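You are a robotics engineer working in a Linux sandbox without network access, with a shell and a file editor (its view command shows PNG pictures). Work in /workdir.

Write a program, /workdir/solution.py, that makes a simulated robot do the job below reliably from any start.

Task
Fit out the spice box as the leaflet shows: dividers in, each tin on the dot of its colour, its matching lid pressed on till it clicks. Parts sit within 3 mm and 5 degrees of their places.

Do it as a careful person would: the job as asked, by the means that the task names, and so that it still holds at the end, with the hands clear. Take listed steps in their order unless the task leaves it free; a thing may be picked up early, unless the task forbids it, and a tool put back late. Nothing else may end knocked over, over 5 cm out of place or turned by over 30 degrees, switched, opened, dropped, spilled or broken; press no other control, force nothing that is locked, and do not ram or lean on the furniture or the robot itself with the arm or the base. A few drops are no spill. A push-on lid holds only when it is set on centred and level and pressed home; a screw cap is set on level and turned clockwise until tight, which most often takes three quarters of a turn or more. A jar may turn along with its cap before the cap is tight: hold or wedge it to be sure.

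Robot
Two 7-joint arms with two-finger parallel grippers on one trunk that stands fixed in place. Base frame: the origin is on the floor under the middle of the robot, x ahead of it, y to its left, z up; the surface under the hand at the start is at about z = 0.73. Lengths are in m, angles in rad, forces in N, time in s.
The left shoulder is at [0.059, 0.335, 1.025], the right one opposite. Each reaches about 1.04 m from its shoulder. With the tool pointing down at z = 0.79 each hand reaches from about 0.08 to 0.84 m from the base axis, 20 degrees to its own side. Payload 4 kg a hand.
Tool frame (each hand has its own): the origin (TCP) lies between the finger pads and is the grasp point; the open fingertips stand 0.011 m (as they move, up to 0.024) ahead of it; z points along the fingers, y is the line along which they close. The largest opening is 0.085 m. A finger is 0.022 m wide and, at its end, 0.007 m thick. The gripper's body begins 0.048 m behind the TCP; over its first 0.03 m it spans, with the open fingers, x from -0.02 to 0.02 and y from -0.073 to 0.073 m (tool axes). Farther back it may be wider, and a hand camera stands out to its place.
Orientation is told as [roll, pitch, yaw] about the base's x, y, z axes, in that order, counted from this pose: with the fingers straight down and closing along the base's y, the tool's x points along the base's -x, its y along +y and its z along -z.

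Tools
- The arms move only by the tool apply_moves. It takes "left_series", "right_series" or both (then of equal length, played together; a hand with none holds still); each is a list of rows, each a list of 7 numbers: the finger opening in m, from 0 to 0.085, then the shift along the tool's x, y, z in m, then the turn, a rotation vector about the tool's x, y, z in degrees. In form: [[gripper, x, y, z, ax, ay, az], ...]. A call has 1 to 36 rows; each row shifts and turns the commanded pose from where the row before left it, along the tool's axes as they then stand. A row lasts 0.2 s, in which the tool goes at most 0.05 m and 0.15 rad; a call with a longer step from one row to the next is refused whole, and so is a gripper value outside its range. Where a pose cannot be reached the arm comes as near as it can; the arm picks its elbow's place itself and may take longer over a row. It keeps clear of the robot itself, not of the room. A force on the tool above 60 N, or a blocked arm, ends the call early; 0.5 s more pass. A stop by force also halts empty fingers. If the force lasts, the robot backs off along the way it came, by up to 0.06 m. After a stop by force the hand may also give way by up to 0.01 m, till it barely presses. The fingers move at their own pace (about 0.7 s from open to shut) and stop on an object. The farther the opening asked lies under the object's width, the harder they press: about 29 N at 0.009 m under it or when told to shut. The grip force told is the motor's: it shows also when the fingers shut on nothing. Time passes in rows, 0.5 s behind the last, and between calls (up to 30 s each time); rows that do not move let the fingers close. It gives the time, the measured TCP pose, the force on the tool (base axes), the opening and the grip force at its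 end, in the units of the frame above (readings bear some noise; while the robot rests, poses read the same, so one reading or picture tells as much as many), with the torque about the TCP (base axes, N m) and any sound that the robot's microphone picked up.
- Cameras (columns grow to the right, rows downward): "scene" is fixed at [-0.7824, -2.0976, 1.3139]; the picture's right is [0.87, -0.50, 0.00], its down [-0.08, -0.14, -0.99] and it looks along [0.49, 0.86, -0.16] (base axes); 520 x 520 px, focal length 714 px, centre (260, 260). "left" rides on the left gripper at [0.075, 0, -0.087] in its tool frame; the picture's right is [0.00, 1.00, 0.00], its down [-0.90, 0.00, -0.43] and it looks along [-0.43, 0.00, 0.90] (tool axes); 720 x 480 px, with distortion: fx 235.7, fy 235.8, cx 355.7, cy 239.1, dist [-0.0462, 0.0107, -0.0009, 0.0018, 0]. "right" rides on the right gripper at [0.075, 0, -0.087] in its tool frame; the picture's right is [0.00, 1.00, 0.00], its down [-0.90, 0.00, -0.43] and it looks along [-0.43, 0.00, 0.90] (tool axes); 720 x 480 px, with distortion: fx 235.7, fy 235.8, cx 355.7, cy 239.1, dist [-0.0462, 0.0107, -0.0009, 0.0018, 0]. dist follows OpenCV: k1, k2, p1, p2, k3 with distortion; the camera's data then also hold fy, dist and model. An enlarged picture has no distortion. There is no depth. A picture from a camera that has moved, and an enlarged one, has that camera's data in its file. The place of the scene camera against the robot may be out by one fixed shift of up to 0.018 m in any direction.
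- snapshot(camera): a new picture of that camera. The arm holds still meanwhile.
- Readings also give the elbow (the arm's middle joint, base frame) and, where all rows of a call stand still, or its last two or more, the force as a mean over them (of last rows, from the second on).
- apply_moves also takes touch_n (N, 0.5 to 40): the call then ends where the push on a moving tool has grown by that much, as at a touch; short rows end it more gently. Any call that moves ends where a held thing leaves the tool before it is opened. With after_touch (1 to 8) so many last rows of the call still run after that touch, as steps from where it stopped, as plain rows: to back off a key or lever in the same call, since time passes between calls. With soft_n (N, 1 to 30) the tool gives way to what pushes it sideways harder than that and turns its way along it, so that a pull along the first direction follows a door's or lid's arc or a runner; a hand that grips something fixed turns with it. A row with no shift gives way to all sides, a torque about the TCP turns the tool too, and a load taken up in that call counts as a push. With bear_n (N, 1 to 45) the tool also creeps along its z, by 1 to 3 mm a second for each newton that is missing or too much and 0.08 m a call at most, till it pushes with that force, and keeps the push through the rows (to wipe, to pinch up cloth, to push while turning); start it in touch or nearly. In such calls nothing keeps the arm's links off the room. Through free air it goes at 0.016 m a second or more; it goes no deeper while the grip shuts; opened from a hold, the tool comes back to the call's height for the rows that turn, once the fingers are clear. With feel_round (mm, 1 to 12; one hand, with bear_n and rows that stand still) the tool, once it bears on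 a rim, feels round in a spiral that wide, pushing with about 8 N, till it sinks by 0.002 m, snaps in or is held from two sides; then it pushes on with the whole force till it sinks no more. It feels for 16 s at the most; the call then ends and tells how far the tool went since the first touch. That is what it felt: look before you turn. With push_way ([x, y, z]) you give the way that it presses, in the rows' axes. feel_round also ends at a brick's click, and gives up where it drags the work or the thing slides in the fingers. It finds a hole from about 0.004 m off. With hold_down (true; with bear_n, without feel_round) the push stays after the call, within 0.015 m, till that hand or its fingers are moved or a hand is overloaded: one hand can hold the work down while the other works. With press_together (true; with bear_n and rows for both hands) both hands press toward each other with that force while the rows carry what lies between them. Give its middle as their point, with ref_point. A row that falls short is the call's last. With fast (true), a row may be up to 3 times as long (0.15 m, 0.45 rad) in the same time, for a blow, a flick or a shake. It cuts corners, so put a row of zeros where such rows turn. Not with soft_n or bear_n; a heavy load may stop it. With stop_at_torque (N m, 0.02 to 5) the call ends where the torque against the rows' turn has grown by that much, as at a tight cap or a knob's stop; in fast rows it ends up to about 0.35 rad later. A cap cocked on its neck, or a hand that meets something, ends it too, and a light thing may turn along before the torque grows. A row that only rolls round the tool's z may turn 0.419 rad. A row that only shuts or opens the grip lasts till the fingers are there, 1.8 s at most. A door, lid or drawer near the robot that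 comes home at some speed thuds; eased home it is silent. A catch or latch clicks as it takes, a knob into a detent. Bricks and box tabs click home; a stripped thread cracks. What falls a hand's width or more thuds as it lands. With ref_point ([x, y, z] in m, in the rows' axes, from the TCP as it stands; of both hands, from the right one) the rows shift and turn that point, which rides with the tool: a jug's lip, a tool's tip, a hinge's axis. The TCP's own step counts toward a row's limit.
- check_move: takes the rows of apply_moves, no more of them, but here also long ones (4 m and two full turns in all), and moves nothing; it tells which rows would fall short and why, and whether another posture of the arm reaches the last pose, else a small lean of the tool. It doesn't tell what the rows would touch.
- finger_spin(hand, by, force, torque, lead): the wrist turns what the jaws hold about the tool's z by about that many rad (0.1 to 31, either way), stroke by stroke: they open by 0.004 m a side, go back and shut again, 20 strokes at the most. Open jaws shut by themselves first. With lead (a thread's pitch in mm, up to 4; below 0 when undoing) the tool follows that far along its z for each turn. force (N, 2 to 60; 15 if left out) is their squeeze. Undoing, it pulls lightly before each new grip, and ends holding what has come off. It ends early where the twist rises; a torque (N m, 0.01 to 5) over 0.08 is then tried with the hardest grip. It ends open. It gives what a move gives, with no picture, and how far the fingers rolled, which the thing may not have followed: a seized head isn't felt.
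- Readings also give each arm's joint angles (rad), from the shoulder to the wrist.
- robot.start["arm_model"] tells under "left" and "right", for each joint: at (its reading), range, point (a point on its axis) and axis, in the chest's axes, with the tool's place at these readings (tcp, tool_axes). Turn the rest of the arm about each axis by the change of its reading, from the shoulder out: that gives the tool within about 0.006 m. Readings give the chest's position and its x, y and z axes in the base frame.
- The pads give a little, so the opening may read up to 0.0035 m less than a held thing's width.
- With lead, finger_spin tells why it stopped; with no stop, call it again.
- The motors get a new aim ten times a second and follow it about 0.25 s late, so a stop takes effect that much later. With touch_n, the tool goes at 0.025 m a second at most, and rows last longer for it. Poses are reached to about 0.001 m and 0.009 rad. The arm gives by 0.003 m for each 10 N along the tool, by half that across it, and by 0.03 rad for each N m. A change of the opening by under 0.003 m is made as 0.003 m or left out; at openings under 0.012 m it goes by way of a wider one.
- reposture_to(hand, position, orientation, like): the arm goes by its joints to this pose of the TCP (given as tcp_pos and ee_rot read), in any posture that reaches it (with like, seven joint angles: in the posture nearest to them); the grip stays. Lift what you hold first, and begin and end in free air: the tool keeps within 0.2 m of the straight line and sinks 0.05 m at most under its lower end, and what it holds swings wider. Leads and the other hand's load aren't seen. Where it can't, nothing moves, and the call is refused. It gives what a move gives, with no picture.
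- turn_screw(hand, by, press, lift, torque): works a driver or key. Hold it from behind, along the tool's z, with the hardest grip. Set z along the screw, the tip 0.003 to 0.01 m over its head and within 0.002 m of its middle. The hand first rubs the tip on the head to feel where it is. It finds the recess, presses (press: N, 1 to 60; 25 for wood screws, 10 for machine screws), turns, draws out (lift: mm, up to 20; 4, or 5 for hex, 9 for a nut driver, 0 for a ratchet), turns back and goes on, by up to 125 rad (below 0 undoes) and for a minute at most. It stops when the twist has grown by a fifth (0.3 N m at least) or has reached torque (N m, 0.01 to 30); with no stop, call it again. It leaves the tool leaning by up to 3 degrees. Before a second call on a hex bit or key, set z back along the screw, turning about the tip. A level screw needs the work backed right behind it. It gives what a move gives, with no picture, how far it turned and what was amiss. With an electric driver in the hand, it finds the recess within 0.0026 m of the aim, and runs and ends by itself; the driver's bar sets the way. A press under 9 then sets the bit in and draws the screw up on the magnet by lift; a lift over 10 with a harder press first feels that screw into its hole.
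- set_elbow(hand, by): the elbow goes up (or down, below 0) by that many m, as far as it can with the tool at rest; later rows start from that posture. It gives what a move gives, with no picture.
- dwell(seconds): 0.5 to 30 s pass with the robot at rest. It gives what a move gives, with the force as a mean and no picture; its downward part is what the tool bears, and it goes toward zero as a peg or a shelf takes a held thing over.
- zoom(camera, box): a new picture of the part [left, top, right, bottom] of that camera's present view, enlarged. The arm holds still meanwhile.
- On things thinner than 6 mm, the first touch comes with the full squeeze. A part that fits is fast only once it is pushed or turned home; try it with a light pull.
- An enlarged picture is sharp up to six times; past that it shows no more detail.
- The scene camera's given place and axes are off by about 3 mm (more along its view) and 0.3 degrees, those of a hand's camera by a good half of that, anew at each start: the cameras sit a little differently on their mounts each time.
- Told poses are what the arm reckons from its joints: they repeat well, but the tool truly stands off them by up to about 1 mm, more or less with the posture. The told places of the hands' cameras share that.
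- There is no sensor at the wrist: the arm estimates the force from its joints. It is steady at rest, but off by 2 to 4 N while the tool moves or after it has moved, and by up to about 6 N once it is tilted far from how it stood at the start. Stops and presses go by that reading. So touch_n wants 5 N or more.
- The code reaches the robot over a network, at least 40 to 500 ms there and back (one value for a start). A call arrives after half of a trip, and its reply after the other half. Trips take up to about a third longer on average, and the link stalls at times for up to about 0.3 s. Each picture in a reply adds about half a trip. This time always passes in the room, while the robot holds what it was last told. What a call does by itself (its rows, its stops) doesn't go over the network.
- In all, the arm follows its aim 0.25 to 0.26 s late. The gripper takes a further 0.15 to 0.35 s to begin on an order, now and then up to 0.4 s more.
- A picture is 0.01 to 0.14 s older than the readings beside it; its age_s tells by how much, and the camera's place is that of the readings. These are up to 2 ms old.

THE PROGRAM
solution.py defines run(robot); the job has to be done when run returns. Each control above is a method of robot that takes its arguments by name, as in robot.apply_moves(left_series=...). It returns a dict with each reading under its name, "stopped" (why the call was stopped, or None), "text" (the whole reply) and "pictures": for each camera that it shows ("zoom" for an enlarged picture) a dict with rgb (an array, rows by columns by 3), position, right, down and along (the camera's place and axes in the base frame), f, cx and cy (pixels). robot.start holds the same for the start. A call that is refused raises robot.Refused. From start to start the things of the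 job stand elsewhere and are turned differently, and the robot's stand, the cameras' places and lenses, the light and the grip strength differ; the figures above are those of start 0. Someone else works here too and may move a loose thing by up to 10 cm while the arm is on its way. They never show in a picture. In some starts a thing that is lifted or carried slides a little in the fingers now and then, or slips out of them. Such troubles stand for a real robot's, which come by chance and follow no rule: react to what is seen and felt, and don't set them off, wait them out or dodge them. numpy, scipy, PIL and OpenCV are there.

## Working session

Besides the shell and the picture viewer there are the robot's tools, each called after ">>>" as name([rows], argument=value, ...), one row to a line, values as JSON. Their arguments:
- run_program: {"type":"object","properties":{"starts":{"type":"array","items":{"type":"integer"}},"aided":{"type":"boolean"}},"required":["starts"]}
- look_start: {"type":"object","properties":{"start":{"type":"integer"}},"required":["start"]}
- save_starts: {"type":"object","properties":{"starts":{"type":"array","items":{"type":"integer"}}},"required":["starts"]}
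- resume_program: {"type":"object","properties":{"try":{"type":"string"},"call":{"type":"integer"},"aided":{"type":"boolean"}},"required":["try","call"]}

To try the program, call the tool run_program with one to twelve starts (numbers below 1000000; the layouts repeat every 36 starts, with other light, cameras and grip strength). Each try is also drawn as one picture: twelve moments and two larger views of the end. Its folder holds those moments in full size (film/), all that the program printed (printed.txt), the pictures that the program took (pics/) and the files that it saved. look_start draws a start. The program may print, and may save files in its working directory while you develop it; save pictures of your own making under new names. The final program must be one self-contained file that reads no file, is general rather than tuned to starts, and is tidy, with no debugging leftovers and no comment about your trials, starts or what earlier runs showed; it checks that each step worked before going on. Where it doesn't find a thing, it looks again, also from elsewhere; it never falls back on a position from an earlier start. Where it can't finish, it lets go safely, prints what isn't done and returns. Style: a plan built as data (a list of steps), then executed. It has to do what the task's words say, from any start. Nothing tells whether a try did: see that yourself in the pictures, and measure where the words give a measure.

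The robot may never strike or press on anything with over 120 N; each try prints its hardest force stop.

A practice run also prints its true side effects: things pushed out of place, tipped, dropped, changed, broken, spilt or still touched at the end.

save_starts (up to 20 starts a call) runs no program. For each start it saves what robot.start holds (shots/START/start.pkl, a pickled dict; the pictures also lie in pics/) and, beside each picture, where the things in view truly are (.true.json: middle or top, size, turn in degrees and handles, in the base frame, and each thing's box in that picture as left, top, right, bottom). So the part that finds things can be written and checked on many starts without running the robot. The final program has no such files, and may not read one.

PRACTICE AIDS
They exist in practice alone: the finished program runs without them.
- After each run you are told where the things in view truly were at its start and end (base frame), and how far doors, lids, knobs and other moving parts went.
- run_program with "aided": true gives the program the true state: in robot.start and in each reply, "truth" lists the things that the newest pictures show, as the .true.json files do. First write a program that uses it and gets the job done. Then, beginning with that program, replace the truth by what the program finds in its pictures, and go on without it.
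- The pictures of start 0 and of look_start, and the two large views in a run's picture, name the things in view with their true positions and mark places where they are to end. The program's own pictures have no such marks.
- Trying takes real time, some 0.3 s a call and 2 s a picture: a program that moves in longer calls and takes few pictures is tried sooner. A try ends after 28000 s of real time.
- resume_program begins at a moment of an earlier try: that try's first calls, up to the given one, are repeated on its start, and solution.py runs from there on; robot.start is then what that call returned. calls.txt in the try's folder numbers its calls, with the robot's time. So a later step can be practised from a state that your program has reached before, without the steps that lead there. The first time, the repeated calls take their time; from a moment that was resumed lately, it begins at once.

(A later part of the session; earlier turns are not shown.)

View /workdir/runs/002_start1/pics/000_left.png

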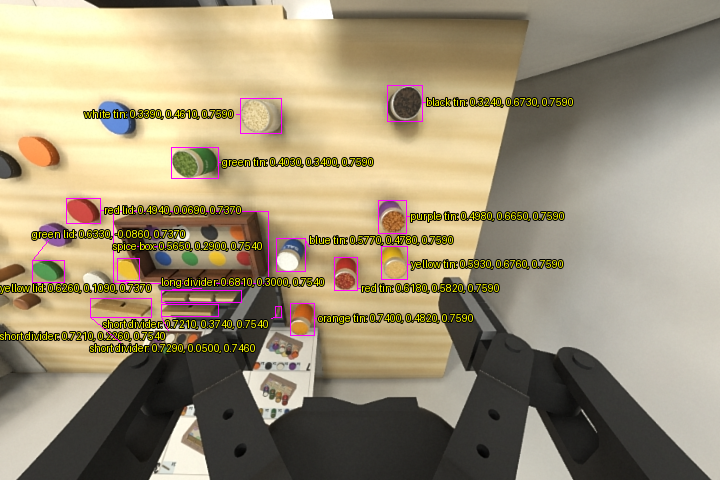

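```bash
cd /workdir; cat > summ.py <<'E'
import json,pickle
for s in range(36):
    d=pickle.load(open(f'shots/{s}/start.pkl','rb'))
    print('== start',s,d['left_tcp_pos'],d['right_tcp_pos'],d['chest position'],[round(x,3) for x in d['chest axes'][0]])
    seen={}
    for c in ('scene','left','right'):
        for t in json.load(open(f'shots/{s}/pics/000_{c}.true.json'))['things']:
            seen[(t['name'],tuple(t['centre']))]=t
    out=[]
    for t in seen.values():
        if 'tin' in t['name'] or 'lid' in t['name']:
            out.append(f"{t['name'].replace(' tin','T').replace(' lid','L')}({t['centre'][0]:.2f},{t['centre'][1]:.2f})"+(f" TILT{t['tilt']}" if t['tilt'] else ''))
        else: print('  ',t['name'],t['centre'],t['size'],t['yaw'],t['tilt'])
    print('   ',' '.join(out), {tuple(t['size']) for t in seen.values() if 'tin' in t['name'] or 'lid' in t['name']})
E
python3 summ.py
```

```text
== start 0 [0.4307, 0.5321, 1.0658] [0.3712, 0.062, 1.0044] [-0.0002, 0.0, 1.0251] [1.0, 0.0, 0.0]
   spice box [0.491, 0.35, 0.754] [0.248, 0.132, 0.048] 15.0 0
   long divider [0.672, 0.312, 0.754] [0.231, 0.008, 0.032] -92.0 0
   short divider [0.715, 0.384, 0.754] [0.115, 0.008, 0.032] -92.0 0
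   short divider [0.741, 0.59, 0.746] [0.115, 0.008, 0.032] -82.0 0
   short divider [0.632, 0.088, 0.746] [0.115, 0.008, 0.032] 86.0 0
    redT(0.57,0.73) yellowT(0.47,0.74) greenT(0.44,0.49) blueT(0.67,0.67) orangeT(0.53,0.52) blackT(0.31,0.56) whiteT(0.40,0.59) purpleT(0.64,0.59) redL(0.57,0.08) yellowL(0.74,0.10) greenL(0.40,0.10) {(0.042, 0.042, 0.058), (0.048, 0.048, 0.014)}
== start 1 [0.4318, 0.6039, 1.0677] [0.3734, 0.0463, 1.0697] [-0.0001, -0.0001, 1.0247] [1.0, 0.0, 0.0]
   spice box [0.565, 0.29, 0.754] [0.248, 0.132, 0.048] -90.0 0
   long divider [0.681, 0.3, 0.754] [0.231, 0.008, 0.032] -90.0 0
   short divider [0.721, 0.374, 0.754] [0.115, 0.008, 0.032] -90.0 0
   short divider [0.721, 0.226, 0.754] [0.115, 0.008, 0.032] -90.0 0
   short divider [0.729, 0.05, 0.746] [0.115, 0.008, 0.032] 81.0 0
    redT(0.62,0.58) yellowT(0.59,0.68) greenT(0.40,0.34) blueT(0.58,0.48) orangeT(0.74,0.48) blackT(0.32,0.67) whiteT(0.34,0.46) purpleT(0.50,0.67) redL(0.49,0.07) yellowL(0.63,0.11) greenL(0.63,-0.09) {(0.042, 0.042, 0.058), (0.048, 0.048, 0.014)}
== start 2 [0.4107, 0.5655, 1.0886] [0.3726, 0.053, 1.0114] [-0.0001, -0.0001, 1.0247] [1.0, 0.0, 0.0]
   spice box [0.498, 0.295, 0.754] [0.248, 0.132, 0.048] 173.0 0
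   long divider [0.674, 0.347, 0.754] [0.231, 0.008, 0.032] -89.0 0
   short divider [0.742, 0.584, 0.746] [0.115, 0.008, 0.032] -58.0 0
   short divider [0.535, 0.459, 0.746] [0.115, 0.008, 0.032] 153.0 0
   short divider [0.754, 0.349, 0.754] [0.115, 0.008, 0.032] -89.0 0
    redT(0.63,0.74) yellowT(0.63,0.58) greenT(0.33,0.56) blueT(0.49,0.55) orangeT(0.41,0.57) blackT(0.52,0.71) whiteT(0.42,0.45) purpleT(0.72,0.68) redL(0.58,-0.09) yellowL(0.51,0.17) greenL(0.41,0.16) {(0.042, 0.042, 0.058), (0.048, 0.048, 0.014)}
== start 3 [0.437, 0.589, 1.0881] [0.4515, 0.0865, 1.0419] [-0.0, 0.0002, 1.0247] [1.0, 0.0, 0.0]
   spice box [0.455, 0.351, 0.754] [0.248, 0.132, 0.048] -91.0 0
   long divider [0.681, 0.3, 0.754] [0.231, 0.008, 0.032] -90.0 0
   short divider [0.596, 0.239, 0.746] [0.115, 0.008, 0.032] -109.0 0
   short divider [0.527, 0.149, 0.746] [0.115, 0.008, 0.032] 95.0 0
   short divider [0.761, 0.3, 0.754] [0.115, 0.008, 0.032] -90.0 0
    redT(0.64,0.74) yellowT(0.73,0.65) greenT(0.41,0.52) blueT(0.69,0.48) orangeT(0.57,0.48) blackT(0.49,0.61) whiteT(0.62,0.35) purpleT(0.39,0.71) redL(0.56,-0.07) yellowL(0.62,0.04) greenL(0.58,0.13) {(0.042, 0.042, 0.058), (0.048, 0.048, 0.014)}
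== start 4 [0.4587, 0.5966, 1.075] [0.3769, 0.016, 1.0639] [-0.0001, -0.0002, 1.0248] [1.0, 0.0, 0.0]
   spice box [0.561, 0.35, 0.754] [0.248, 0.132, 0.048] -90.0 0
   long divider [0.667, 0.359, 0.754] [0.231, 0.008, 0.032] -92.0 0
   short divider [0.75, 0.671, 0.746] [0.115, 0.008, 0.032] 6.0 0
   short divider [0.728, 0.094, 0.746] [0.115, 0.008, 0.032] -95.0 0
   short divider [0.746, 0.355, 0.754] [0.115, 0.008, 0.032] -92.0 0
    redT(0.54,0.63) yellowT(0.64,0.60) greenT(0.42,0.41) blueT(0.53,0.70) orangeT(0.64,0.74) blackT(0.41,0.50) whiteT(0.43,0.73) purpleT(0.54,0.54) redL(0.55,0.03) yellowL(0.31,0.18) greenL(0.58,0.12) {(0.042, 0.042, 0.058), (0.048, 0.048, 0.014)}
== start 5 [0.4507, 0.4363, 1.0433] [0.3708, 0.062, 1.0698] [-0.0, 0.0, 1.0249] [1.0, 0.0, 0.0]
   spice box [0.567, 0.293, 0.754] [0.248, 0.132, 0.048] -90.0 0
   long divider [0.669, 0.331, 0.754] [0.231, 0.008, 0.032] -90.0 0
   short divider [0.613, 0.605, 0.746] [0.115, 0.008, 0.032] 68.0 0
   short divider [0.456, 0.064, 0.746] [0.115, 0.008, 0.032] -8.0 0
   short divider [0.749, 0.331, 0.754] [0.115, 0.008, 0.032] -90.0 0
    redT(0.55,0.47) yellowT(0.64,0.78) greenT(0.38,0.45) blueT(0.45,0.41) orangeT(0.81,0.64) blackT(0.74,0.55) whiteT(0.48,0.70) purpleT(0.54,0.61) redL(0.42,0.28) yellowL(0.71,0.10) greenL(0.47,0.12) {(0.042, 0.042, 0.058), (0.048, 0.048, 0.014)}
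== start 6 [0.4538, 0.6295, 0.9895] [0.3755, 0.0206, 1.0739] [0.0001, -0.0001, 1.0249] [1.0, 0.0, 0.0]
   spice box [0.577, 0.306, 0.754] [0.248, 0.132, 0.048] -92.0 0
   long divider [0.681, 0.3, 0.754] [0.231, 0.008, 0.032] -90.0 0
   short divider [0.721, 0.374, 0.754] [0.115, 0.008, 0.032] -90.0 0
   short divider [0.721, 0.226, 0.754] [0.115, 0.008, 0.032] -90.0 0
   short divider [0.752, 0.057, 0.746] [0.115, 0.008, 0.032] 114.0 0
    redT(0.50,0.50) yellowT(0.35,0.56) greenT(0.54,0.72) blueT(0.77,0.57) orangeT(0.45,0.61) blackT(0.42,0.74) whiteT(0.68,0.49) purpleT(0.58,0.55) redL(0.67,0.03) yellowL(0.43,0.21) greenL(0.65,0.12) {(0.042, 0.042, 0.058), (0.048, 0.048, 0.014)}
== start 7 [0.4614, 0.5948, 1.0236] [0.3767, -0.0068, 1.0393] [0.0, 0.0001, 1.025] [1.0, 0.0, 0.0]
   spice box [0.485, 0.278, 0.754] [0.248, 0.132, 0.048] -15.0 0
   long divider [0.781, 0.3, 0.754] [0.231, 0.008, 0.032] -90.0 0
   short divider [0.884, 0.627, 0.746] [0.115, 0.008, 0.032] 9.0 0
   short divider [0.68, 0.114, 0.746] [0.115, 0.008, 0.032] -93.0 0
   short divider [0.706, 0.254, 0.746] [0.115, 0.008, 0.032] 109.0 0
    redT(0.49,0.43) yellowT(0.67,0.41) greenT(0.61,0.48) blueT(0.65,0.56) orangeT(0.75,0.62) blackT(0.79,0.70) whiteT(0.74,0.50) purpleT(0.43,0.59) redL(0.42,0.05) yellowL(0.76,0.11) greenL(0.75,-0.09) {(0.042, 0.042, 0.058), (0.048, 0.048, 0.014)}
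== start 8 [0.3706, 0.5708, 1.0856] [0.3685, 0.0729, 0.9807] [0.0, 0.0002, 1.0249] [1.0, 0.0, 0.0]
   spice box [0.561, 0.4, 0.754] [0.248, 0.132, 0.048] -90.0 0
   long divider [0.681, 0.4, 0.754] [0.231, 0.008, 0.032] -90.0 0
   short divider [0.606, 0.591, 0.746] [0.115, 0.008, 0.032] 32.0 0
   short divider [0.721, 0.326, 0.754] [0.115, 0.008, 0.032] -90.0 0
   short divider [0.761, 0.4, 0.754] [0.115, 0.008, 0.032] -90.0 0
    redT(0.34,0.77) yellowT(0.83,0.68) greenT(0.64,0.67) blueT(0.55,0.74) orangeT(0.46,0.57) blackT(0.40,0.43) whiteT(0.37,0.69) purpleT(0.74,0.62) redL(0.53,0.15) yellowL(0.57,0.23) greenL(0.74,0.02) {(0.042, 0.042, 0.058), (0.048, 0.048, 0.014)}
== start 9 [0.4447, 0.6069, 1.0648] [0.3689, 0.0732, 0.9569] [-0.0, 0.0, 1.0248] [1.0, 0.0, 0.0]
   spice box [0.561, 0.4, 0.754] [0.248, 0.132, 0.048] -90.0 0
   long divider [0.681, 0.4, 0.754] [0.231, 0.008, 0.032] -90.0 0
   short divider [0.721, 0.474, 0.754] [0.115, 0.008, 0.032] -90.0 0
   short divider [0.613, 0.6, 0.746] [0.115, 0.008, 0.032] -115.0 0
   short divider [0.653, 0.464, 0.746] [0.115, 0.008, 0.032] 87.0 0
    redT(0.65,0.73) yellowT(0.45,0.85) greenT(0.43,0.49) blueT(0.56,0.71) orangeT(0.45,0.76) blackT(0.76,0.73) whiteT(0.45,0.66) purpleT(0.71,0.61) redL(0.53,0.02) yellowL(0.60,0.18) greenL(0.42,0.35) {(0.042, 0.042, 0.058), (0.048, 0.048, 0.014)}
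== start 10 [0.468, 0.5433, 1.0206] [0.3741, 0.0403, 1.0842] [0.0, -0.0002, 1.0248] [1.0, 0.0, 0.0]
   spice box [0.459, 0.229, 0.754] [0.248, 0.132, 0.048] -8.0 0
   long divider [0.647, 0.281, 0.754] [0.231, 0.008, 0.032] -89.0 0
   short divider [0.619, 0.509, 0.746] [0.115, 0.008, 0.032] 49.0 0
   short divider [0.533, 0.34, 0.746] [0.115, 0.008, 0.032] 178.0 0
   short divider [0.823, 0.558, 0.746] [0.115, 0.008, 0.032] -13.0 0
    redT(0.53,0.65) yellowT(0.60,0.62) greenT(0.54,0.50) blueT(0.55,0.76) orangeT(0.73,0.47) blackT(0.30,0.56) whiteT(0.72,0.66) purpleT(0.42,0.39) redL(0.54,0.07) yellowL(0.52,-0.01) greenL(0.38,0.06) {(0.042, 0.042, 0.058), (0.048, 0.048, 0.014)}
== start 11 [0.3534, 0.5351, 1.0349] [0.3737, 0.0425, 1.0418] [-0.0002, 0.0003, 1.0248] [1.0, 0.0, 0.0]
   spice box [0.561, 0.3, 0.754] [0.248, 0.132, 0.048] -90.0 0
   long divider [0.681, 0.3, 0.754] [0.231, 0.008, 0.032] -90.0 0
   short divider [0.721, 0.374, 0.754] [0.115, 0.008, 0.032] -90.0 0
   short divider [0.704, 0.136, 0.734] [0.115, 0.008, 0.032] 179.0 90
   short divider [0.761, 0.3, 0.754] [0.115, 0.008, 0.032] -90.0 0
    redT(0.58,0.57) yellowT(0.31,0.59) greenT(0.74,0.58) blueT(0.46,0.52) orangeT(0.59,0.49) blackT(0.41,0.66) whiteT(0.70,0.51) purpleT(0.66,0.67) redL(0.43,-0.12) yellowL(0.71,0.10) greenL(0.49,0.03) {(0.042, 0.042, 0.058), (0.048, 0.048, 0.014)}
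== start 12 [0.4829, 0.5773, 1.0081] [0.3757, 0.0135, 1.0725] [-0.0001, -0.0, 1.0248] [1.0, 0.0, 0.0]
   spice box [0.553, 0.319, 0.754] [0.248, 0.132, 0.048] -84.0 0
   long divider [0.681, 0.3, 0.754] [0.231, 0.008, 0.032] -90.0 0
   short divider [0.658, 0.715, 0.746] [0.115, 0.008, 0.032] 88.0 0
   short divider [0.415, 0.273, 0.746] [0.115, 0.008, 0.032] 127.0 0
   short divider [0.761, 0.3, 0.754] [0.115, 0.008, 0.032] -90.0 0
    redT(0.38,0.47) yellowT(0.62,0.52) greenT(0.52,0.66) blueT(0.43,0.60) orangeT(0.60,0.74) blackT(0.76,0.64) whiteT(0.65,0.60) purpleT(0.70,0.49) redL(0.57,0.13) yellowL(0.78,0.02) greenL(0.43,0.01) {(0.042, 0.042, 0.058), (0.048, 0.048, 0.014)}
== start 13 [0.4921, 0.5686, 1.0022] [0.4523, 0.078, 1.0394] [-0.0001, -0.0001, 1.0248] [1.0, 0.0, 0.0]
   spice box [0.57, 0.334, 0.754] [0.248, 0.132, 0.048] -92.0 0
   long divider [0.363, 0.542, 0.746] [0.231, 0.008, 0.032] 87.0 0
   short divider [0.666, 0.544, 0.746] [0.115, 0.008, 0.032] -20.0 0
   short divider [0.721, 0.276, 0.754] [0.115, 0.008, 0.032] -90.0 0
   short divider [0.441, 0.394, 0.746] [0.115, 0.008, 0.032] -62.0 0
    redT(0.38,0.74) yellowT(0.70,0.72) greenT(0.67,0.62) blueT(0.52,0.61) orangeT(0.56,0.52) blackT(0.53,0.72) whiteT(0.59,0.61) purpleT(0.60,0.73) redL(0.42,0.06) yellowL(0.73,0.08) greenL(0.38,0.27) {(0.042, 0.042, 0.058), (0.048, 0.048, 0.014)}
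== start 14 [0.5217, 0.5698, 1.0267] [0.3707, 0.0634, 0.9871] [-0.0001, -0.0001, 1.0244] [1.0, 0.0, 0.0]
   spice box [0.431, 0.41, 0.754] [0.248, 0.132, 0.048] 170.0 0
   long divider [0.681, 0.3, 0.754] [0.231, 0.008, 0.032] -90.0 0
   short divider [0.469, 0.08, 0.746] [0.115, 0.008, 0.032] -126.0 0
   short divider [0.721, 0.226, 0.754] [0.115, 0.008, 0.032] -90.0 0
   short divider [0.694, 0.558, 0.746] [0.115, 0.008, 0.032] 84.0 0
    redT(0.46,0.57) yellowT(0.62,0.57) greenT(0.59,0.15) blueT(0.35,0.56) orangeT(0.49,0.68) blackT(0.61,0.38) whiteT(0.60,0.68) purpleT(0.79,0.58) redL(0.56,0.25) yellowL(0.66,0.11) greenL(0.51,-0.02) {(0.042, 0.042, 0.058), (0.048, 0.048, 0.014)}
== start 15 [0.5003, 0.5621, 0.9968] [0.3709, 0.0615, 1.0801] [0.0001, 0.0001, 1.0249] [1.0, 0.0, 0.0]
   spice box [0.589, 0.328, 0.754] [0.248, 0.132, 0.048] -87.0 0
   long divider [0.731, 0.35, 0.754] [0.231, 0.008, 0.032] -90.0 0
   short divider [0.687, 0.451, 0.746] [0.115, 0.008, 0.032] -89.0 0
   short divider [0.771, 0.276, 0.754] [0.115, 0.008, 0.032] -90.0 0
   short divider [0.811, 0.35, 0.754] [0.115, 0.008, 0.032] -90.0 0
    redT(0.65,0.80) yellowT(0.66,0.68) greenT(0.41,0.43) blueT(0.46,0.71) orangeT(0.52,0.54) blackT(0.58,0.51) whiteT(0.52,0.61) purpleT(0.69,0.55) redL(0.49,-0.05) yellowL(0.72,0.15) greenL(0.60,0.12) {(0.042, 0.042, 0.058), (0.048, 0.048, 0.014)}
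== start 16 [0.442, 0.5391, 1.0496] [0.3736, 0.045, 0.9839] [-0.0, -0.0, 1.0248] [1.0, 0.0, 0.0]
   spice box [0.49, 0.285, 0.754] [0.248, 0.132, 0.048] 161.0 0
   long divider [0.724, 0.309, 0.754] [0.231, 0.008, 0.032] -87.0 0
   short divider [0.761, 0.104, 0.746] [0.115, 0.008, 0.032] 163.0 0
   short divider [0.767, 0.237, 0.754] [0.115, 0.008, 0.032] -87.0 0
   short divider [0.584, 0.413, 0.746] [0.115, 0.008, 0.032] -176.0 0
    redT(0.77,0.52) yellowT(0.43,0.46) greenT(0.55,0.73) blueT(0.42,0.55) orangeT(0.56,0.46) blackT(0.81,0.59) whiteT(0.73,0.70) purpleT(0.68,0.57) redL(0.63,-0.10) yellowL(0.83,-0.00) greenL(0.57,0.13) {(0.042, 0.042, 0.058), (0.048, 0.048, 0.014)}
== start 17 [0.4489, 0.6038, 1.0454] [0.3696, 0.0702, 0.9581] [-0.0, 0.0001, 1.0248] [1.0, 0.0, 0.0]
   spice box [0.459, 0.335, 0.754] [0.248, 0.132, 0.048] 106.0 0
   long divider [0.664, 0.289, 0.754] [0.231, 0.008, 0.032] -94.0 0
   short divider [0.73, 0.653, 0.746] [0.115, 0.008, 0.032] -176.0 0
   short divider [0.698, 0.212, 0.754] [0.115, 0.008, 0.032] -94.0 0
   short divider [0.595, 0.328, 0.746] [0.115, 0.008, 0.032] 71.0 0
    redT(0.51,0.68) yellowT(0.59,0.69) greenT(0.34,0.62) blueT(0.37,0.54) orangeT(0.61,0.47) blackT(0.55,0.54) whiteT(0.61,0.59) purpleT(0.74,0.47) redL(0.48,-0.01) yellowL(0.72,0.09) greenL(0.41,0.10) {(0.042, 0.042, 0.058), (0.048, 0.048, 0.014)}
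== start 18 [0.4806, 0.5359, 1.0427] [0.3701, 0.0667, 1.0584] [0.0001, 0.0002, 1.0248] [1.0, 0.0, 0.0]
   spice box [0.613, 0.405, 0.754] [0.248, 0.132, 0.048] -90.0 0
   long divider [0.697, 0.317, 0.734] [0.231, 0.008, 0.032] -90.0 90
   short divider [0.745, 0.721, 0.746] [0.115, 0.008, 0.032] -94.0 0
   short divider [0.749, 0.594, 0.746] [0.115, 0.008, 0.032] -130.0 0
   short divider [0.486, 0.403, 0.746] [0.115, 0.008, 0.032] -123.0 0
    redT(0.48,0.59) yellowT(0.65,0.70) greenT(0.56,0.58) blueT(0.65,0.61) orangeT(0.63,0.78) blackT(0.46,0.77) whiteT(0.49,0.50) purpleT(0.41,0.66) redL(0.51,0.23) yellowL(0.53,0.12) greenL(0.65,0.22) {(0.042, 0.042, 0.058), (0.048, 0.048, 0.014)}
== start 19 [0.4308, 0.5518, 1.0872] [0.4538, 0.0719, 1.0595] [0.0, -0.0, 1.0248] [1.0, 0.0, 0.0]
   spice box [0.538, 0.396, 0.754] [0.248, 0.132, 0.048] -95.0 0
   long divider [0.657, 0.393, 0.754] [0.231, 0.008, 0.032] -90.0 0
   short divider [0.722, 0.639, 0.746] [0.115, 0.008, 0.032] -17.0 0
   short divider [0.697, 0.318, 0.754] [0.115, 0.008, 0.032] -90.0 0
   short divider [0.737, 0.392, 0.754] [0.115, 0.008, 0.032] -90.0 0
    redT(0.35,0.61) yellowT(0.32,0.73) greenT(0.37,0.34) blueT(0.43,0.60) orangeT(0.61,0.58) blackT(0.67,0.72) whiteT(0.51,0.71) purpleT(0.53,0.62) redL(0.34,0.24) yellowL(0.55,0.11) greenL(0.66,0.18) {(0.042, 0.042, 0.058), (0.048, 0.048, 0.014)}
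== start 20 [0.4813, 0.6014, 1.0064] [0.3757, 0.0135, 1.0367] [-0.0001, 0.0001, 1.0247] [1.0, 0.0, 0.0]
   spice box [0.561, 0.3, 0.754] [0.248, 0.132, 0.048] -90.0 0
   long divider [0.665, 0.319, 0.754] [0.231, 0.008, 0.032] -88.0 0
   short divider [0.698, 0.516, 0.746] [0.115, 0.008, 0.032] -103.0 0
   short divider [0.575, 0.027, 0.746] [0.115, 0.008, 0.032] 89.0 0
   short divider [0.745, 0.322, 0.754] [0.115, 0.008, 0.032] -88.0 0
    redT(0.76,0.66) yellowT(0.59,0.60) greenT(0.46,0.49) blueT(0.55,0.71) orangeT(0.57,0.48) blackT(0.42,0.61) whiteT(0.34,0.68) purpleT(0.64,0.67) redL(0.52,0.09) yellowL(0.70,0.09) greenL(0.35,0.23) {(0.042, 0.042, 0.058), (0.048, 0.048, 0.014)}
== start 21 [0.4862, 0.5735, 0.9973] [0.3755, 0.0219, 0.9875] [-0.0, 0.0, 1.0248] [1.0, 0.0, 0.0]
   spice box [0.569, 0.309, 0.754] [0.248, 0.132, 0.048] -96.0 0
   long divider [0.681, 0.3, 0.754] [0.231, 0.008, 0.032] -90.0 0
   short divider [0.721, 0.374, 0.754] [0.115, 0.008, 0.032] -90.0 0
   short divider [0.721, 0.226, 0.754] [0.115, 0.008, 0.032] -90.0 0
   short divider [0.743, 0.505, 0.746] [0.115, 0.008, 0.032] 93.0 0
    redT(0.39,0.39) yellowT(0.53,0.75) greenT(0.37,0.62) blueT(0.51,0.60) orangeT(0.66,0.52) blackT(0.64,0.66) whiteT(0.42,0.53) purpleT(0.75,0.61) redL(0.40,0.12) yellowL(0.71,0.11) greenL(0.43,0.31) {(0.042, 0.042, 0.058), (0.048, 0.048, 0.014)}
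== start 22 [0.4278, 0.4259, 1.0876] [0.3749, 0.029, 1.0738] [0.0, 0.0, 1.0247] [1.0, 0.0, 0.0]
   spice box [0.619, 0.273, 0.754] [0.248, 0.132, 0.048] -90.0 0
   long divider [0.73, 0.304, 0.754] [0.231, 0.008, 0.032] -90.0 0
   short divider [0.77, 0.378, 0.754] [0.115, 0.008, 0.032] -90.0 0
   short divider [0.77, 0.23, 0.754] [0.115, 0.008, 0.032] -90.0 0
   short divider [0.81, 0.304, 0.754] [0.115, 0.008, 0.032] -90.0 0
    redT(0.48,0.60) yellowT(0.67,0.49) greenT(0.81,0.61) blueT(0.55,0.60) orangeT(0.47,0.37) blackT(0.63,0.67) whiteT(0.59,0.45) purpleT(0.72,0.58) redL(0.81,-0.03) yellowL(0.60,-0.05) greenL(0.67,0.08) {(0.042, 0.042, 0.058), (0.048, 0.048, 0.014)}
== start 23 [0.4369, 0.6311, 0.9932] [0.4533, 0.0794, 1.0283] [-0.0002, 0.0001, 1.0247] [1.0, 0.0, 0.0]
   spice box [0.565, 0.334, 0.754] [0.248, 0.132, 0.048] -92.0 0
   long divider [0.681, 0.35, 0.754] [0.231, 0.008, 0.032] -90.0 0
   short divider [0.565, 0.513, 0.746] [0.115, 0.008, 0.032] -10.0 0
   short divider [0.716, 0.202, 0.746] [0.115, 0.008, 0.032] -173.0 0
   short divider [0.8, 0.05, 0.746] [0.115, 0.008, 0.032] -135.0 0
    redT(0.46,0.54) yellowT(0.43,0.61) greenT(0.56,0.58) blueT(0.65,0.64) orangeT(0.72,0.54) blackT(0.45,0.43) whiteT(0.63,0.81) purpleT(0.58,0.72) redL(0.41,-0.03) yellowL(0.74,0.14) greenL(0.66,0.09) {(0.042, 0.042, 0.058), (0.048, 0.048, 0.014)}
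== start 24 [0.4794, 0.5952, 1.0827] [0.3735, 0.0463, 1.0414] [0.0, 0.0001, 1.0248] [1.0, 0.0, 0.0]
   spice box [0.564, 0.297, 0.754] [0.248, 0.132, 0.048] -90.0 0
   long divider [0.681, 0.3, 0.754] [0.231, 0.008, 0.032] -90.0 0
   short divider [0.656, 0.129, 0.746] [0.115, 0.008, 0.032] -176.0 0
   short divider [0.721, 0.226, 0.754] [0.115, 0.008, 0.032] -90.0 0
   short divider [0.734, 0.555, 0.746] [0.115, 0.008, 0.032] -75.0 0
    redT(0.36,0.50) yellowT(0.56,0.66) greenT(0.57,0.76) blueT(0.66,0.66) orangeT(0.66,0.49) blackT(0.48,0.53) whiteT(0.33,0.37) purpleT(0.56,0.55) redL(0.52,-0.02) yellowL(0.46,0.13) greenL(0.60,0.01) {(0.042, 0.042, 0.058), (0.048, 0.048, 0.014)}
== start 25 [0.3859, 0.5945, 1.0073] [0.374, 0.0395, 1.0095] [0.0001, -0.0001, 1.0248] [1.0, 0.0, 0.0]
   spice box [0.618, 0.359, 0.754] [0.248, 0.132, 0.048] -92.0 0
   long divider [0.731, 0.35, 0.754] [0.231, 0.008, 0.032] -90.0 0
   short divider [0.717, 0.573, 0.746] [0.115, 0.008, 0.032] 164.0 0
   short divider [0.466, 0.38, 0.746] [0.115, 0.008, 0.032] -107.0 0
   short divider [0.811, 0.35, 0.754] [0.115, 0.008, 0.032] -90.0 0
    redT(0.58,0.79) yellowT(0.60,0.67) greenT(0.55,0.57) blueT(0.67,0.66) orangeT(0.77,0.71) blackT(0.40,0.48) whiteT(0.85,0.63) purpleT(0.52,0.65) redL(0.56,0.15) yellowL(0.66,0.13) greenL(0.75,0.13) {(0.042, 0.042, 0.058), (0.048, 0.048, 0.014)}
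== start 26 [0.5199, 0.5434, 1.0054] [0.3726, 0.0529, 1.0733] [-0.0002, -0.0001, 1.0248] [1.0, 0.0, 0.0]
   spice box [0.525, 0.284, 0.754] [0.248, 0.132, 0.048] -91.0 0
   long divider [0.37, 0.254, 0.746] [0.231, 0.008, 0.032] -100.0 0
   short divider [0.633, 0.464, 0.746] [0.115, 0.008, 0.032] -179.0 0
   short divider [0.465, 0.109, 0.746] [0.115, 0.008, 0.032] -19.0 0
   short divider [0.754, 0.289, 0.754] [0.115, 0.008, 0.032] -87.0 0
    redT(0.58,0.65) yellowT(0.30,0.60) greenT(0.54,0.58) blueT(0.41,0.73) orangeT(0.76,0.56) blackT(0.35,0.47) whiteT(0.52,0.49) purpleT(0.66,0.68) redL(0.56,0.04) yellowL(0.72,-0.09) greenL(0.64,0.10) {(0.042, 0.042, 0.058), (0.048, 0.048, 0.014)}
== start 27 [0.4904, 0.5707, 1.052] [0.4532, 0.0778, 1.0299] [-0.0001, -0.0001, 1.0248] [1.0, 0.0, 0.0]
   spice box [0.568, 0.286, 0.754] [0.248, 0.132, 0.048] -92.0 0
   long divider [0.681, 0.3, 0.754] [0.231, 0.008, 0.032] -90.0 0
   short divider [0.721, 0.374, 0.754] [0.115, 0.008, 0.032] -90.0 0
   short divider [0.721, 0.226, 0.754] [0.115, 0.008, 0.032] -90.0 0
   short divider [0.761, 0.3, 0.754] [0.115, 0.008, 0.032] -90.0 0
    redT(0.41,0.62) yellowT(0.72,0.65) greenT(0.62,0.57) blueT(0.49,0.53) orangeT(0.64,0.77) blackT(0.45,0.40) whiteT(0.60,0.66) purpleT(0.82,0.59) redL(0.66,-0.03) yellowL(0.36,0.07) greenL(0.63,0.11) {(0.042, 0.042, 0.058), (0.048, 0.048, 0.014)}
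== start 28 [0.4417, 0.498, 1.0878] [0.3761, 0.0092, 1.027] [-0.0, -0.0, 1.0247] [1.0, 0.0, 0.0]
   spice box [0.554, 0.299, 0.754] [0.248, 0.132, 0.048] -92.0 0
   long divider [0.671, 0.281, 0.754] [0.231, 0.008, 0.032] -89.0 0
   short divider [0.771, 0.608, 0.746] [0.115, 0.008, 0.032] -96.0 0
   short divider [0.712, 0.207, 0.754] [0.115, 0.008, 0.032] -89.0 0
   short divider [0.751, 0.281, 0.754] [0.115, 0.008, 0.032] -89.0 0
    redT(0.41,0.32) yellowT(0.58,0.55) greenT(0.60,0.48) blueT(0.55,0.67) orangeT(0.35,0.41) blackT(0.39,0.64) whiteT(0.68,0.53) purpleT(0.66,0.70) redL(0.43,0.08) yellowL(0.71,0.08) greenL(0.52,-0.01) {(0.042, 0.042, 0.058), (0.048, 0.048, 0.014)}
== start 29 [0.4534, 0.6003, 1.027] [0.3737, 0.0421, 0.9949] [0.0001, 0.0001, 1.0248] [1.0, 0.0, 0.0]
   spice box [0.556, 0.284, 0.754] [0.248, 0.132, 0.048] -92.0 0
   long divider [0.676, 0.303, 0.754] [0.231, 0.008, 0.032] -90.0 0
   short divider [0.671, 0.584, 0.746] [0.115, 0.008, 0.032] 69.0 0
   short divider [0.42, 0.198, 0.746] [0.115, 0.008, 0.032] 120.0 0
   short divider [0.756, 0.303, 0.754] [0.115, 0.008, 0.032] -90.0 0
    redT(0.33,0.56) yellowT(0.39,0.72) greenT(0.74,0.69) blueT(0.53,0.58) orangeT(0.57,0.46) blackT(0.52,0.71) whiteT(0.48,0.48) purpleT(0.41,0.58) redL(0.43,0.01) yellowL(0.42,0.39) greenL(0.68,0.07) {(0.042, 0.042, 0.058), (0.048, 0.048, 0.014)}
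== start 30 [0.3966, 0.5496, 0.997] [0.3761, 0.0173, 1.0097] [-0.0001, 0.0001, 1.0249] [1.0, 0.0, 0.0]
   spice box [0.577, 0.311, 0.754] [0.248, 0.132, 0.048] -90.0 0
   long divider [0.681, 0.3, 0.754] [0.231, 0.008, 0.032] -90.0 0
   short divider [0.721, 0.374, 0.754] [0.115, 0.008, 0.032] -90.0 0
   short divider [0.721, 0.226, 0.754] [0.115, 0.008, 0.032] -90.0 0
   short divider [0.761, 0.3, 0.754] [0.115, 0.008, 0.032] -90.0 0
    redT(0.62,0.74) yellowT(0.74,0.54) greenT(0.35,0.28) blueT(0.40,0.43) orangeT(0.65,0.53) blackT(0.57,0.59) whiteT(0.32,0.56) purpleT(0.66,0.64) redL(0.66,0.07) yellowL(0.75,0.06) greenL(0.55,0.08) {(0.042, 0.042, 0.058), (0.048, 0.048, 0.014)}
== start 31 [0.3914, 0.545, 1.0841] [0.4546, 0.0695, 1.059] [0.0, -0.0001, 1.0249] [1.0, 0.0, 0.0]
   spice box [0.555, 0.315, 0.754] [0.248, 0.132, 0.048] -88.0 0
   long divider [0.669, 0.291, 0.754] [0.231, 0.008, 0.032] -90.0 0
   short divider [0.628, 0.49, 0.746] [0.115, 0.008, 0.032] 10.0 0
   short divider [0.708, 0.216, 0.754] [0.115, 0.008, 0.032] -90.0 0
   short divider [0.749, 0.29, 0.754] [0.115, 0.008, 0.032] -90.0 0
    redT(0.62,0.58) yellowT(0.45,0.67) greenT(0.81,0.59) blueT(0.52,0.52) orangeT(0.31,0.44) blackT(0.43,0.60) whiteT(0.72,0.58) purpleT(0.59,0.70) redL(0.31,0.13) yellowL(0.47,0.10) greenL(0.42,0.37) {(0.042, 0.042, 0.058), (0.048, 0.048, 0.014)}
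== start 32 [0.3561, 0.5422, 1.069] [0.3736, 0.0459, 1.0433] [0.0001, 0.0001, 1.0246] [1.0, 0.0, 0.0]
   spice box [0.541, 0.383, 0.754] [0.248, 0.132, 0.048] -90.0 0
   long divider [0.671, 0.361, 0.754] [0.231, 0.008, 0.032] -88.0 0
   short divider [0.645, 0.682, 0.746] [0.115, 0.008, 0.032] -92.0 0
   short divider [0.713, 0.288, 0.754] [0.115, 0.008, 0.032] -88.0 0
   short divider [0.751, 0.363, 0.754] [0.115, 0.008, 0.032] -88.0 0
    redT(0.36,0.64) yellowT(0.57,0.74) greenT(0.61,0.55) blueT(0.66,0.80) orangeT(0.41,0.34) blackT(0.43,0.58) whiteT(0.50,0.65) purpleT(0.40,0.72) redL(0.52,-0.03) yellowL(0.71,0.16) greenL(0.56,0.15) {(0.042, 0.042, 0.058), (0.048, 0.048, 0.014)}
== start 33 [0.4906, 0.5707, 0.9784] [0.375, 0.0266, 1.0231] [-0.0002, -0.0001, 1.0249] [1.0, 0.0, 0.0]
   spice box [0.549, 0.303, 0.754] [0.248, 0.132, 0.048] -84.0 0
   long divider [0.667, 0.318, 0.754] [0.231, 0.008, 0.032] -88.0 0
   short divider [0.704, 0.394, 0.754] [0.115, 0.008, 0.032] -88.0 0
   short divider [0.411, 0.385, 0.746] [0.115, 0.008, 0.032] -105.0 0
   short divider [0.717, 0.104, 0.746] [0.115, 0.008, 0.032] -110.0 0
    redT(0.43,0.68) yellowT(0.73,0.64) greenT(0.38,0.51) blueT(0.63,0.56) orangeT(0.44,0.58) blackT(0.53,0.66) whiteT(0.53,0.59) purpleT(0.69,0.52) redL(0.31,0.02) yellowL(0.38,0.27) greenL(0.60,0.12) {(0.042, 0.042, 0.058), (0.048, 0.048, 0.014)}
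== start 34 [0.451, 0.5938, 1.0044] [0.3735, 0.0512, 1.0765] [-0.0001, 0.0001, 1.0248] [1.0, 0.0, 0.0]
   spice box [0.572, 0.308, 0.754] [0.248, 0.132, 0.048] -90.0 0
   long divider [0.681, 0.3, 0.754] [0.231, 0.008, 0.032] -90.0 0
   short divider [0.737, 0.609, 0.746] [0.115, 0.008, 0.032] 95.0 0
   short divider [0.721, 0.226, 0.754] [0.115, 0.008, 0.032] -90.0 0
   short divider [0.761, 0.3, 0.754] [0.115, 0.008, 0.032] -90.0 0
    redT(0.41,0.29) yellowT(0.50,0.68) greenT(0.58,0.66) blueT(0.47,0.50) orangeT(0.39,0.42) blackT(0.66,0.54) whiteT(0.43,0.60) purpleT(0.58,0.53) redL(0.75,-0.05) yellowL(0.70,0.11) greenL(0.61,-0.08) {(0.042, 0.042, 0.058), (0.048, 0.048, 0.014)}
== start 35 [0.4661, 0.5904, 1.016] [0.3754, 0.0274, 0.9926] [-0.0001, 0.0002, 1.0247] [1.0, 0.0, 0.0]
   spice box [0.4, 0.202, 0.754] [0.248, 0.132, 0.048] 3.0 0
   long divider [0.681, 0.3, 0.754] [0.231, 0.008, 0.032] -90.0 0
   short divider [0.647, 0.507, 0.746] [0.115, 0.008, 0.032] 25.0 0
   short divider [0.603, 0.054, 0.746] [0.115, 0.008, 0.032] -15.0 0
   short divider [0.761, 0.3, 0.754] [0.115, 0.008, 0.032] -90.0 0
    redT(0.42,0.53) yellowT(0.51,0.62) greenT(0.57,0.70) blueT(0.77,0.58) orangeT(0.54,0.51) blackT(0.41,0.45) whiteT(0.55,0.43) purpleT(0.70,0.67) redL(0.40,-0.12) yellowL(0.74,0.09) greenL(0.50,0.35) {(0.042, 0.042, 0.058), (0.048, 0.048, 0.014)}
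```

```bash
cd /workdir; mkdir -p view; cat > mont.py <<'E'
import sys, cv2, numpy as np
def mont(files, out, cols=2, scale=1.0, labels=None):
    ims=[cv2.imread(f) if isinstance(f,str) else f for f in files]
    ims=[cv2.resize(i,None,fx=scale,fy=scale,interpolation=cv2.INTER_AREA if scale<1 else cv2.INTER_CUBIC) for i in ims]
    h=max(i.shape[0] for i in ims); w=max(i.shape[1] for i in ims)
    rows=(len(ims)+cols-1)//cols
    M=np.zeros((rows*h,cols*w,3),np.uint8)
    for k,i in enumerate(ims):
        r,c=divmod(k,cols); M[r*h:r*h+i.shape[0],c*w:c*w+i.shape[1]]=i
        if labels: cv2.putText(M,str(labels[k]),(c*w+5,r*h+18),0,0.6,(255,0,255),2)
    cv2.imwrite(out,M)
if __name__=='__main__':
    mont(sys.argv[4:],sys.argv[1],int(sys.argv[2]),float(sys.argv[3]),[f.split('/')[-1][:-4] for f in sys.argv[4:]])
E
python3 -c "
from mont import *
ss=[2,7,11,13,18,35]
mont([f'shots/{s}/pics/000_left.png' for s in ss],'view/a.png',2,1.0,ss)
mont([f'shots/{s}/pics/000_right.png' for s in ss],'view/b.png',2,1.0,ss)
"
```

```text
(no output)
```

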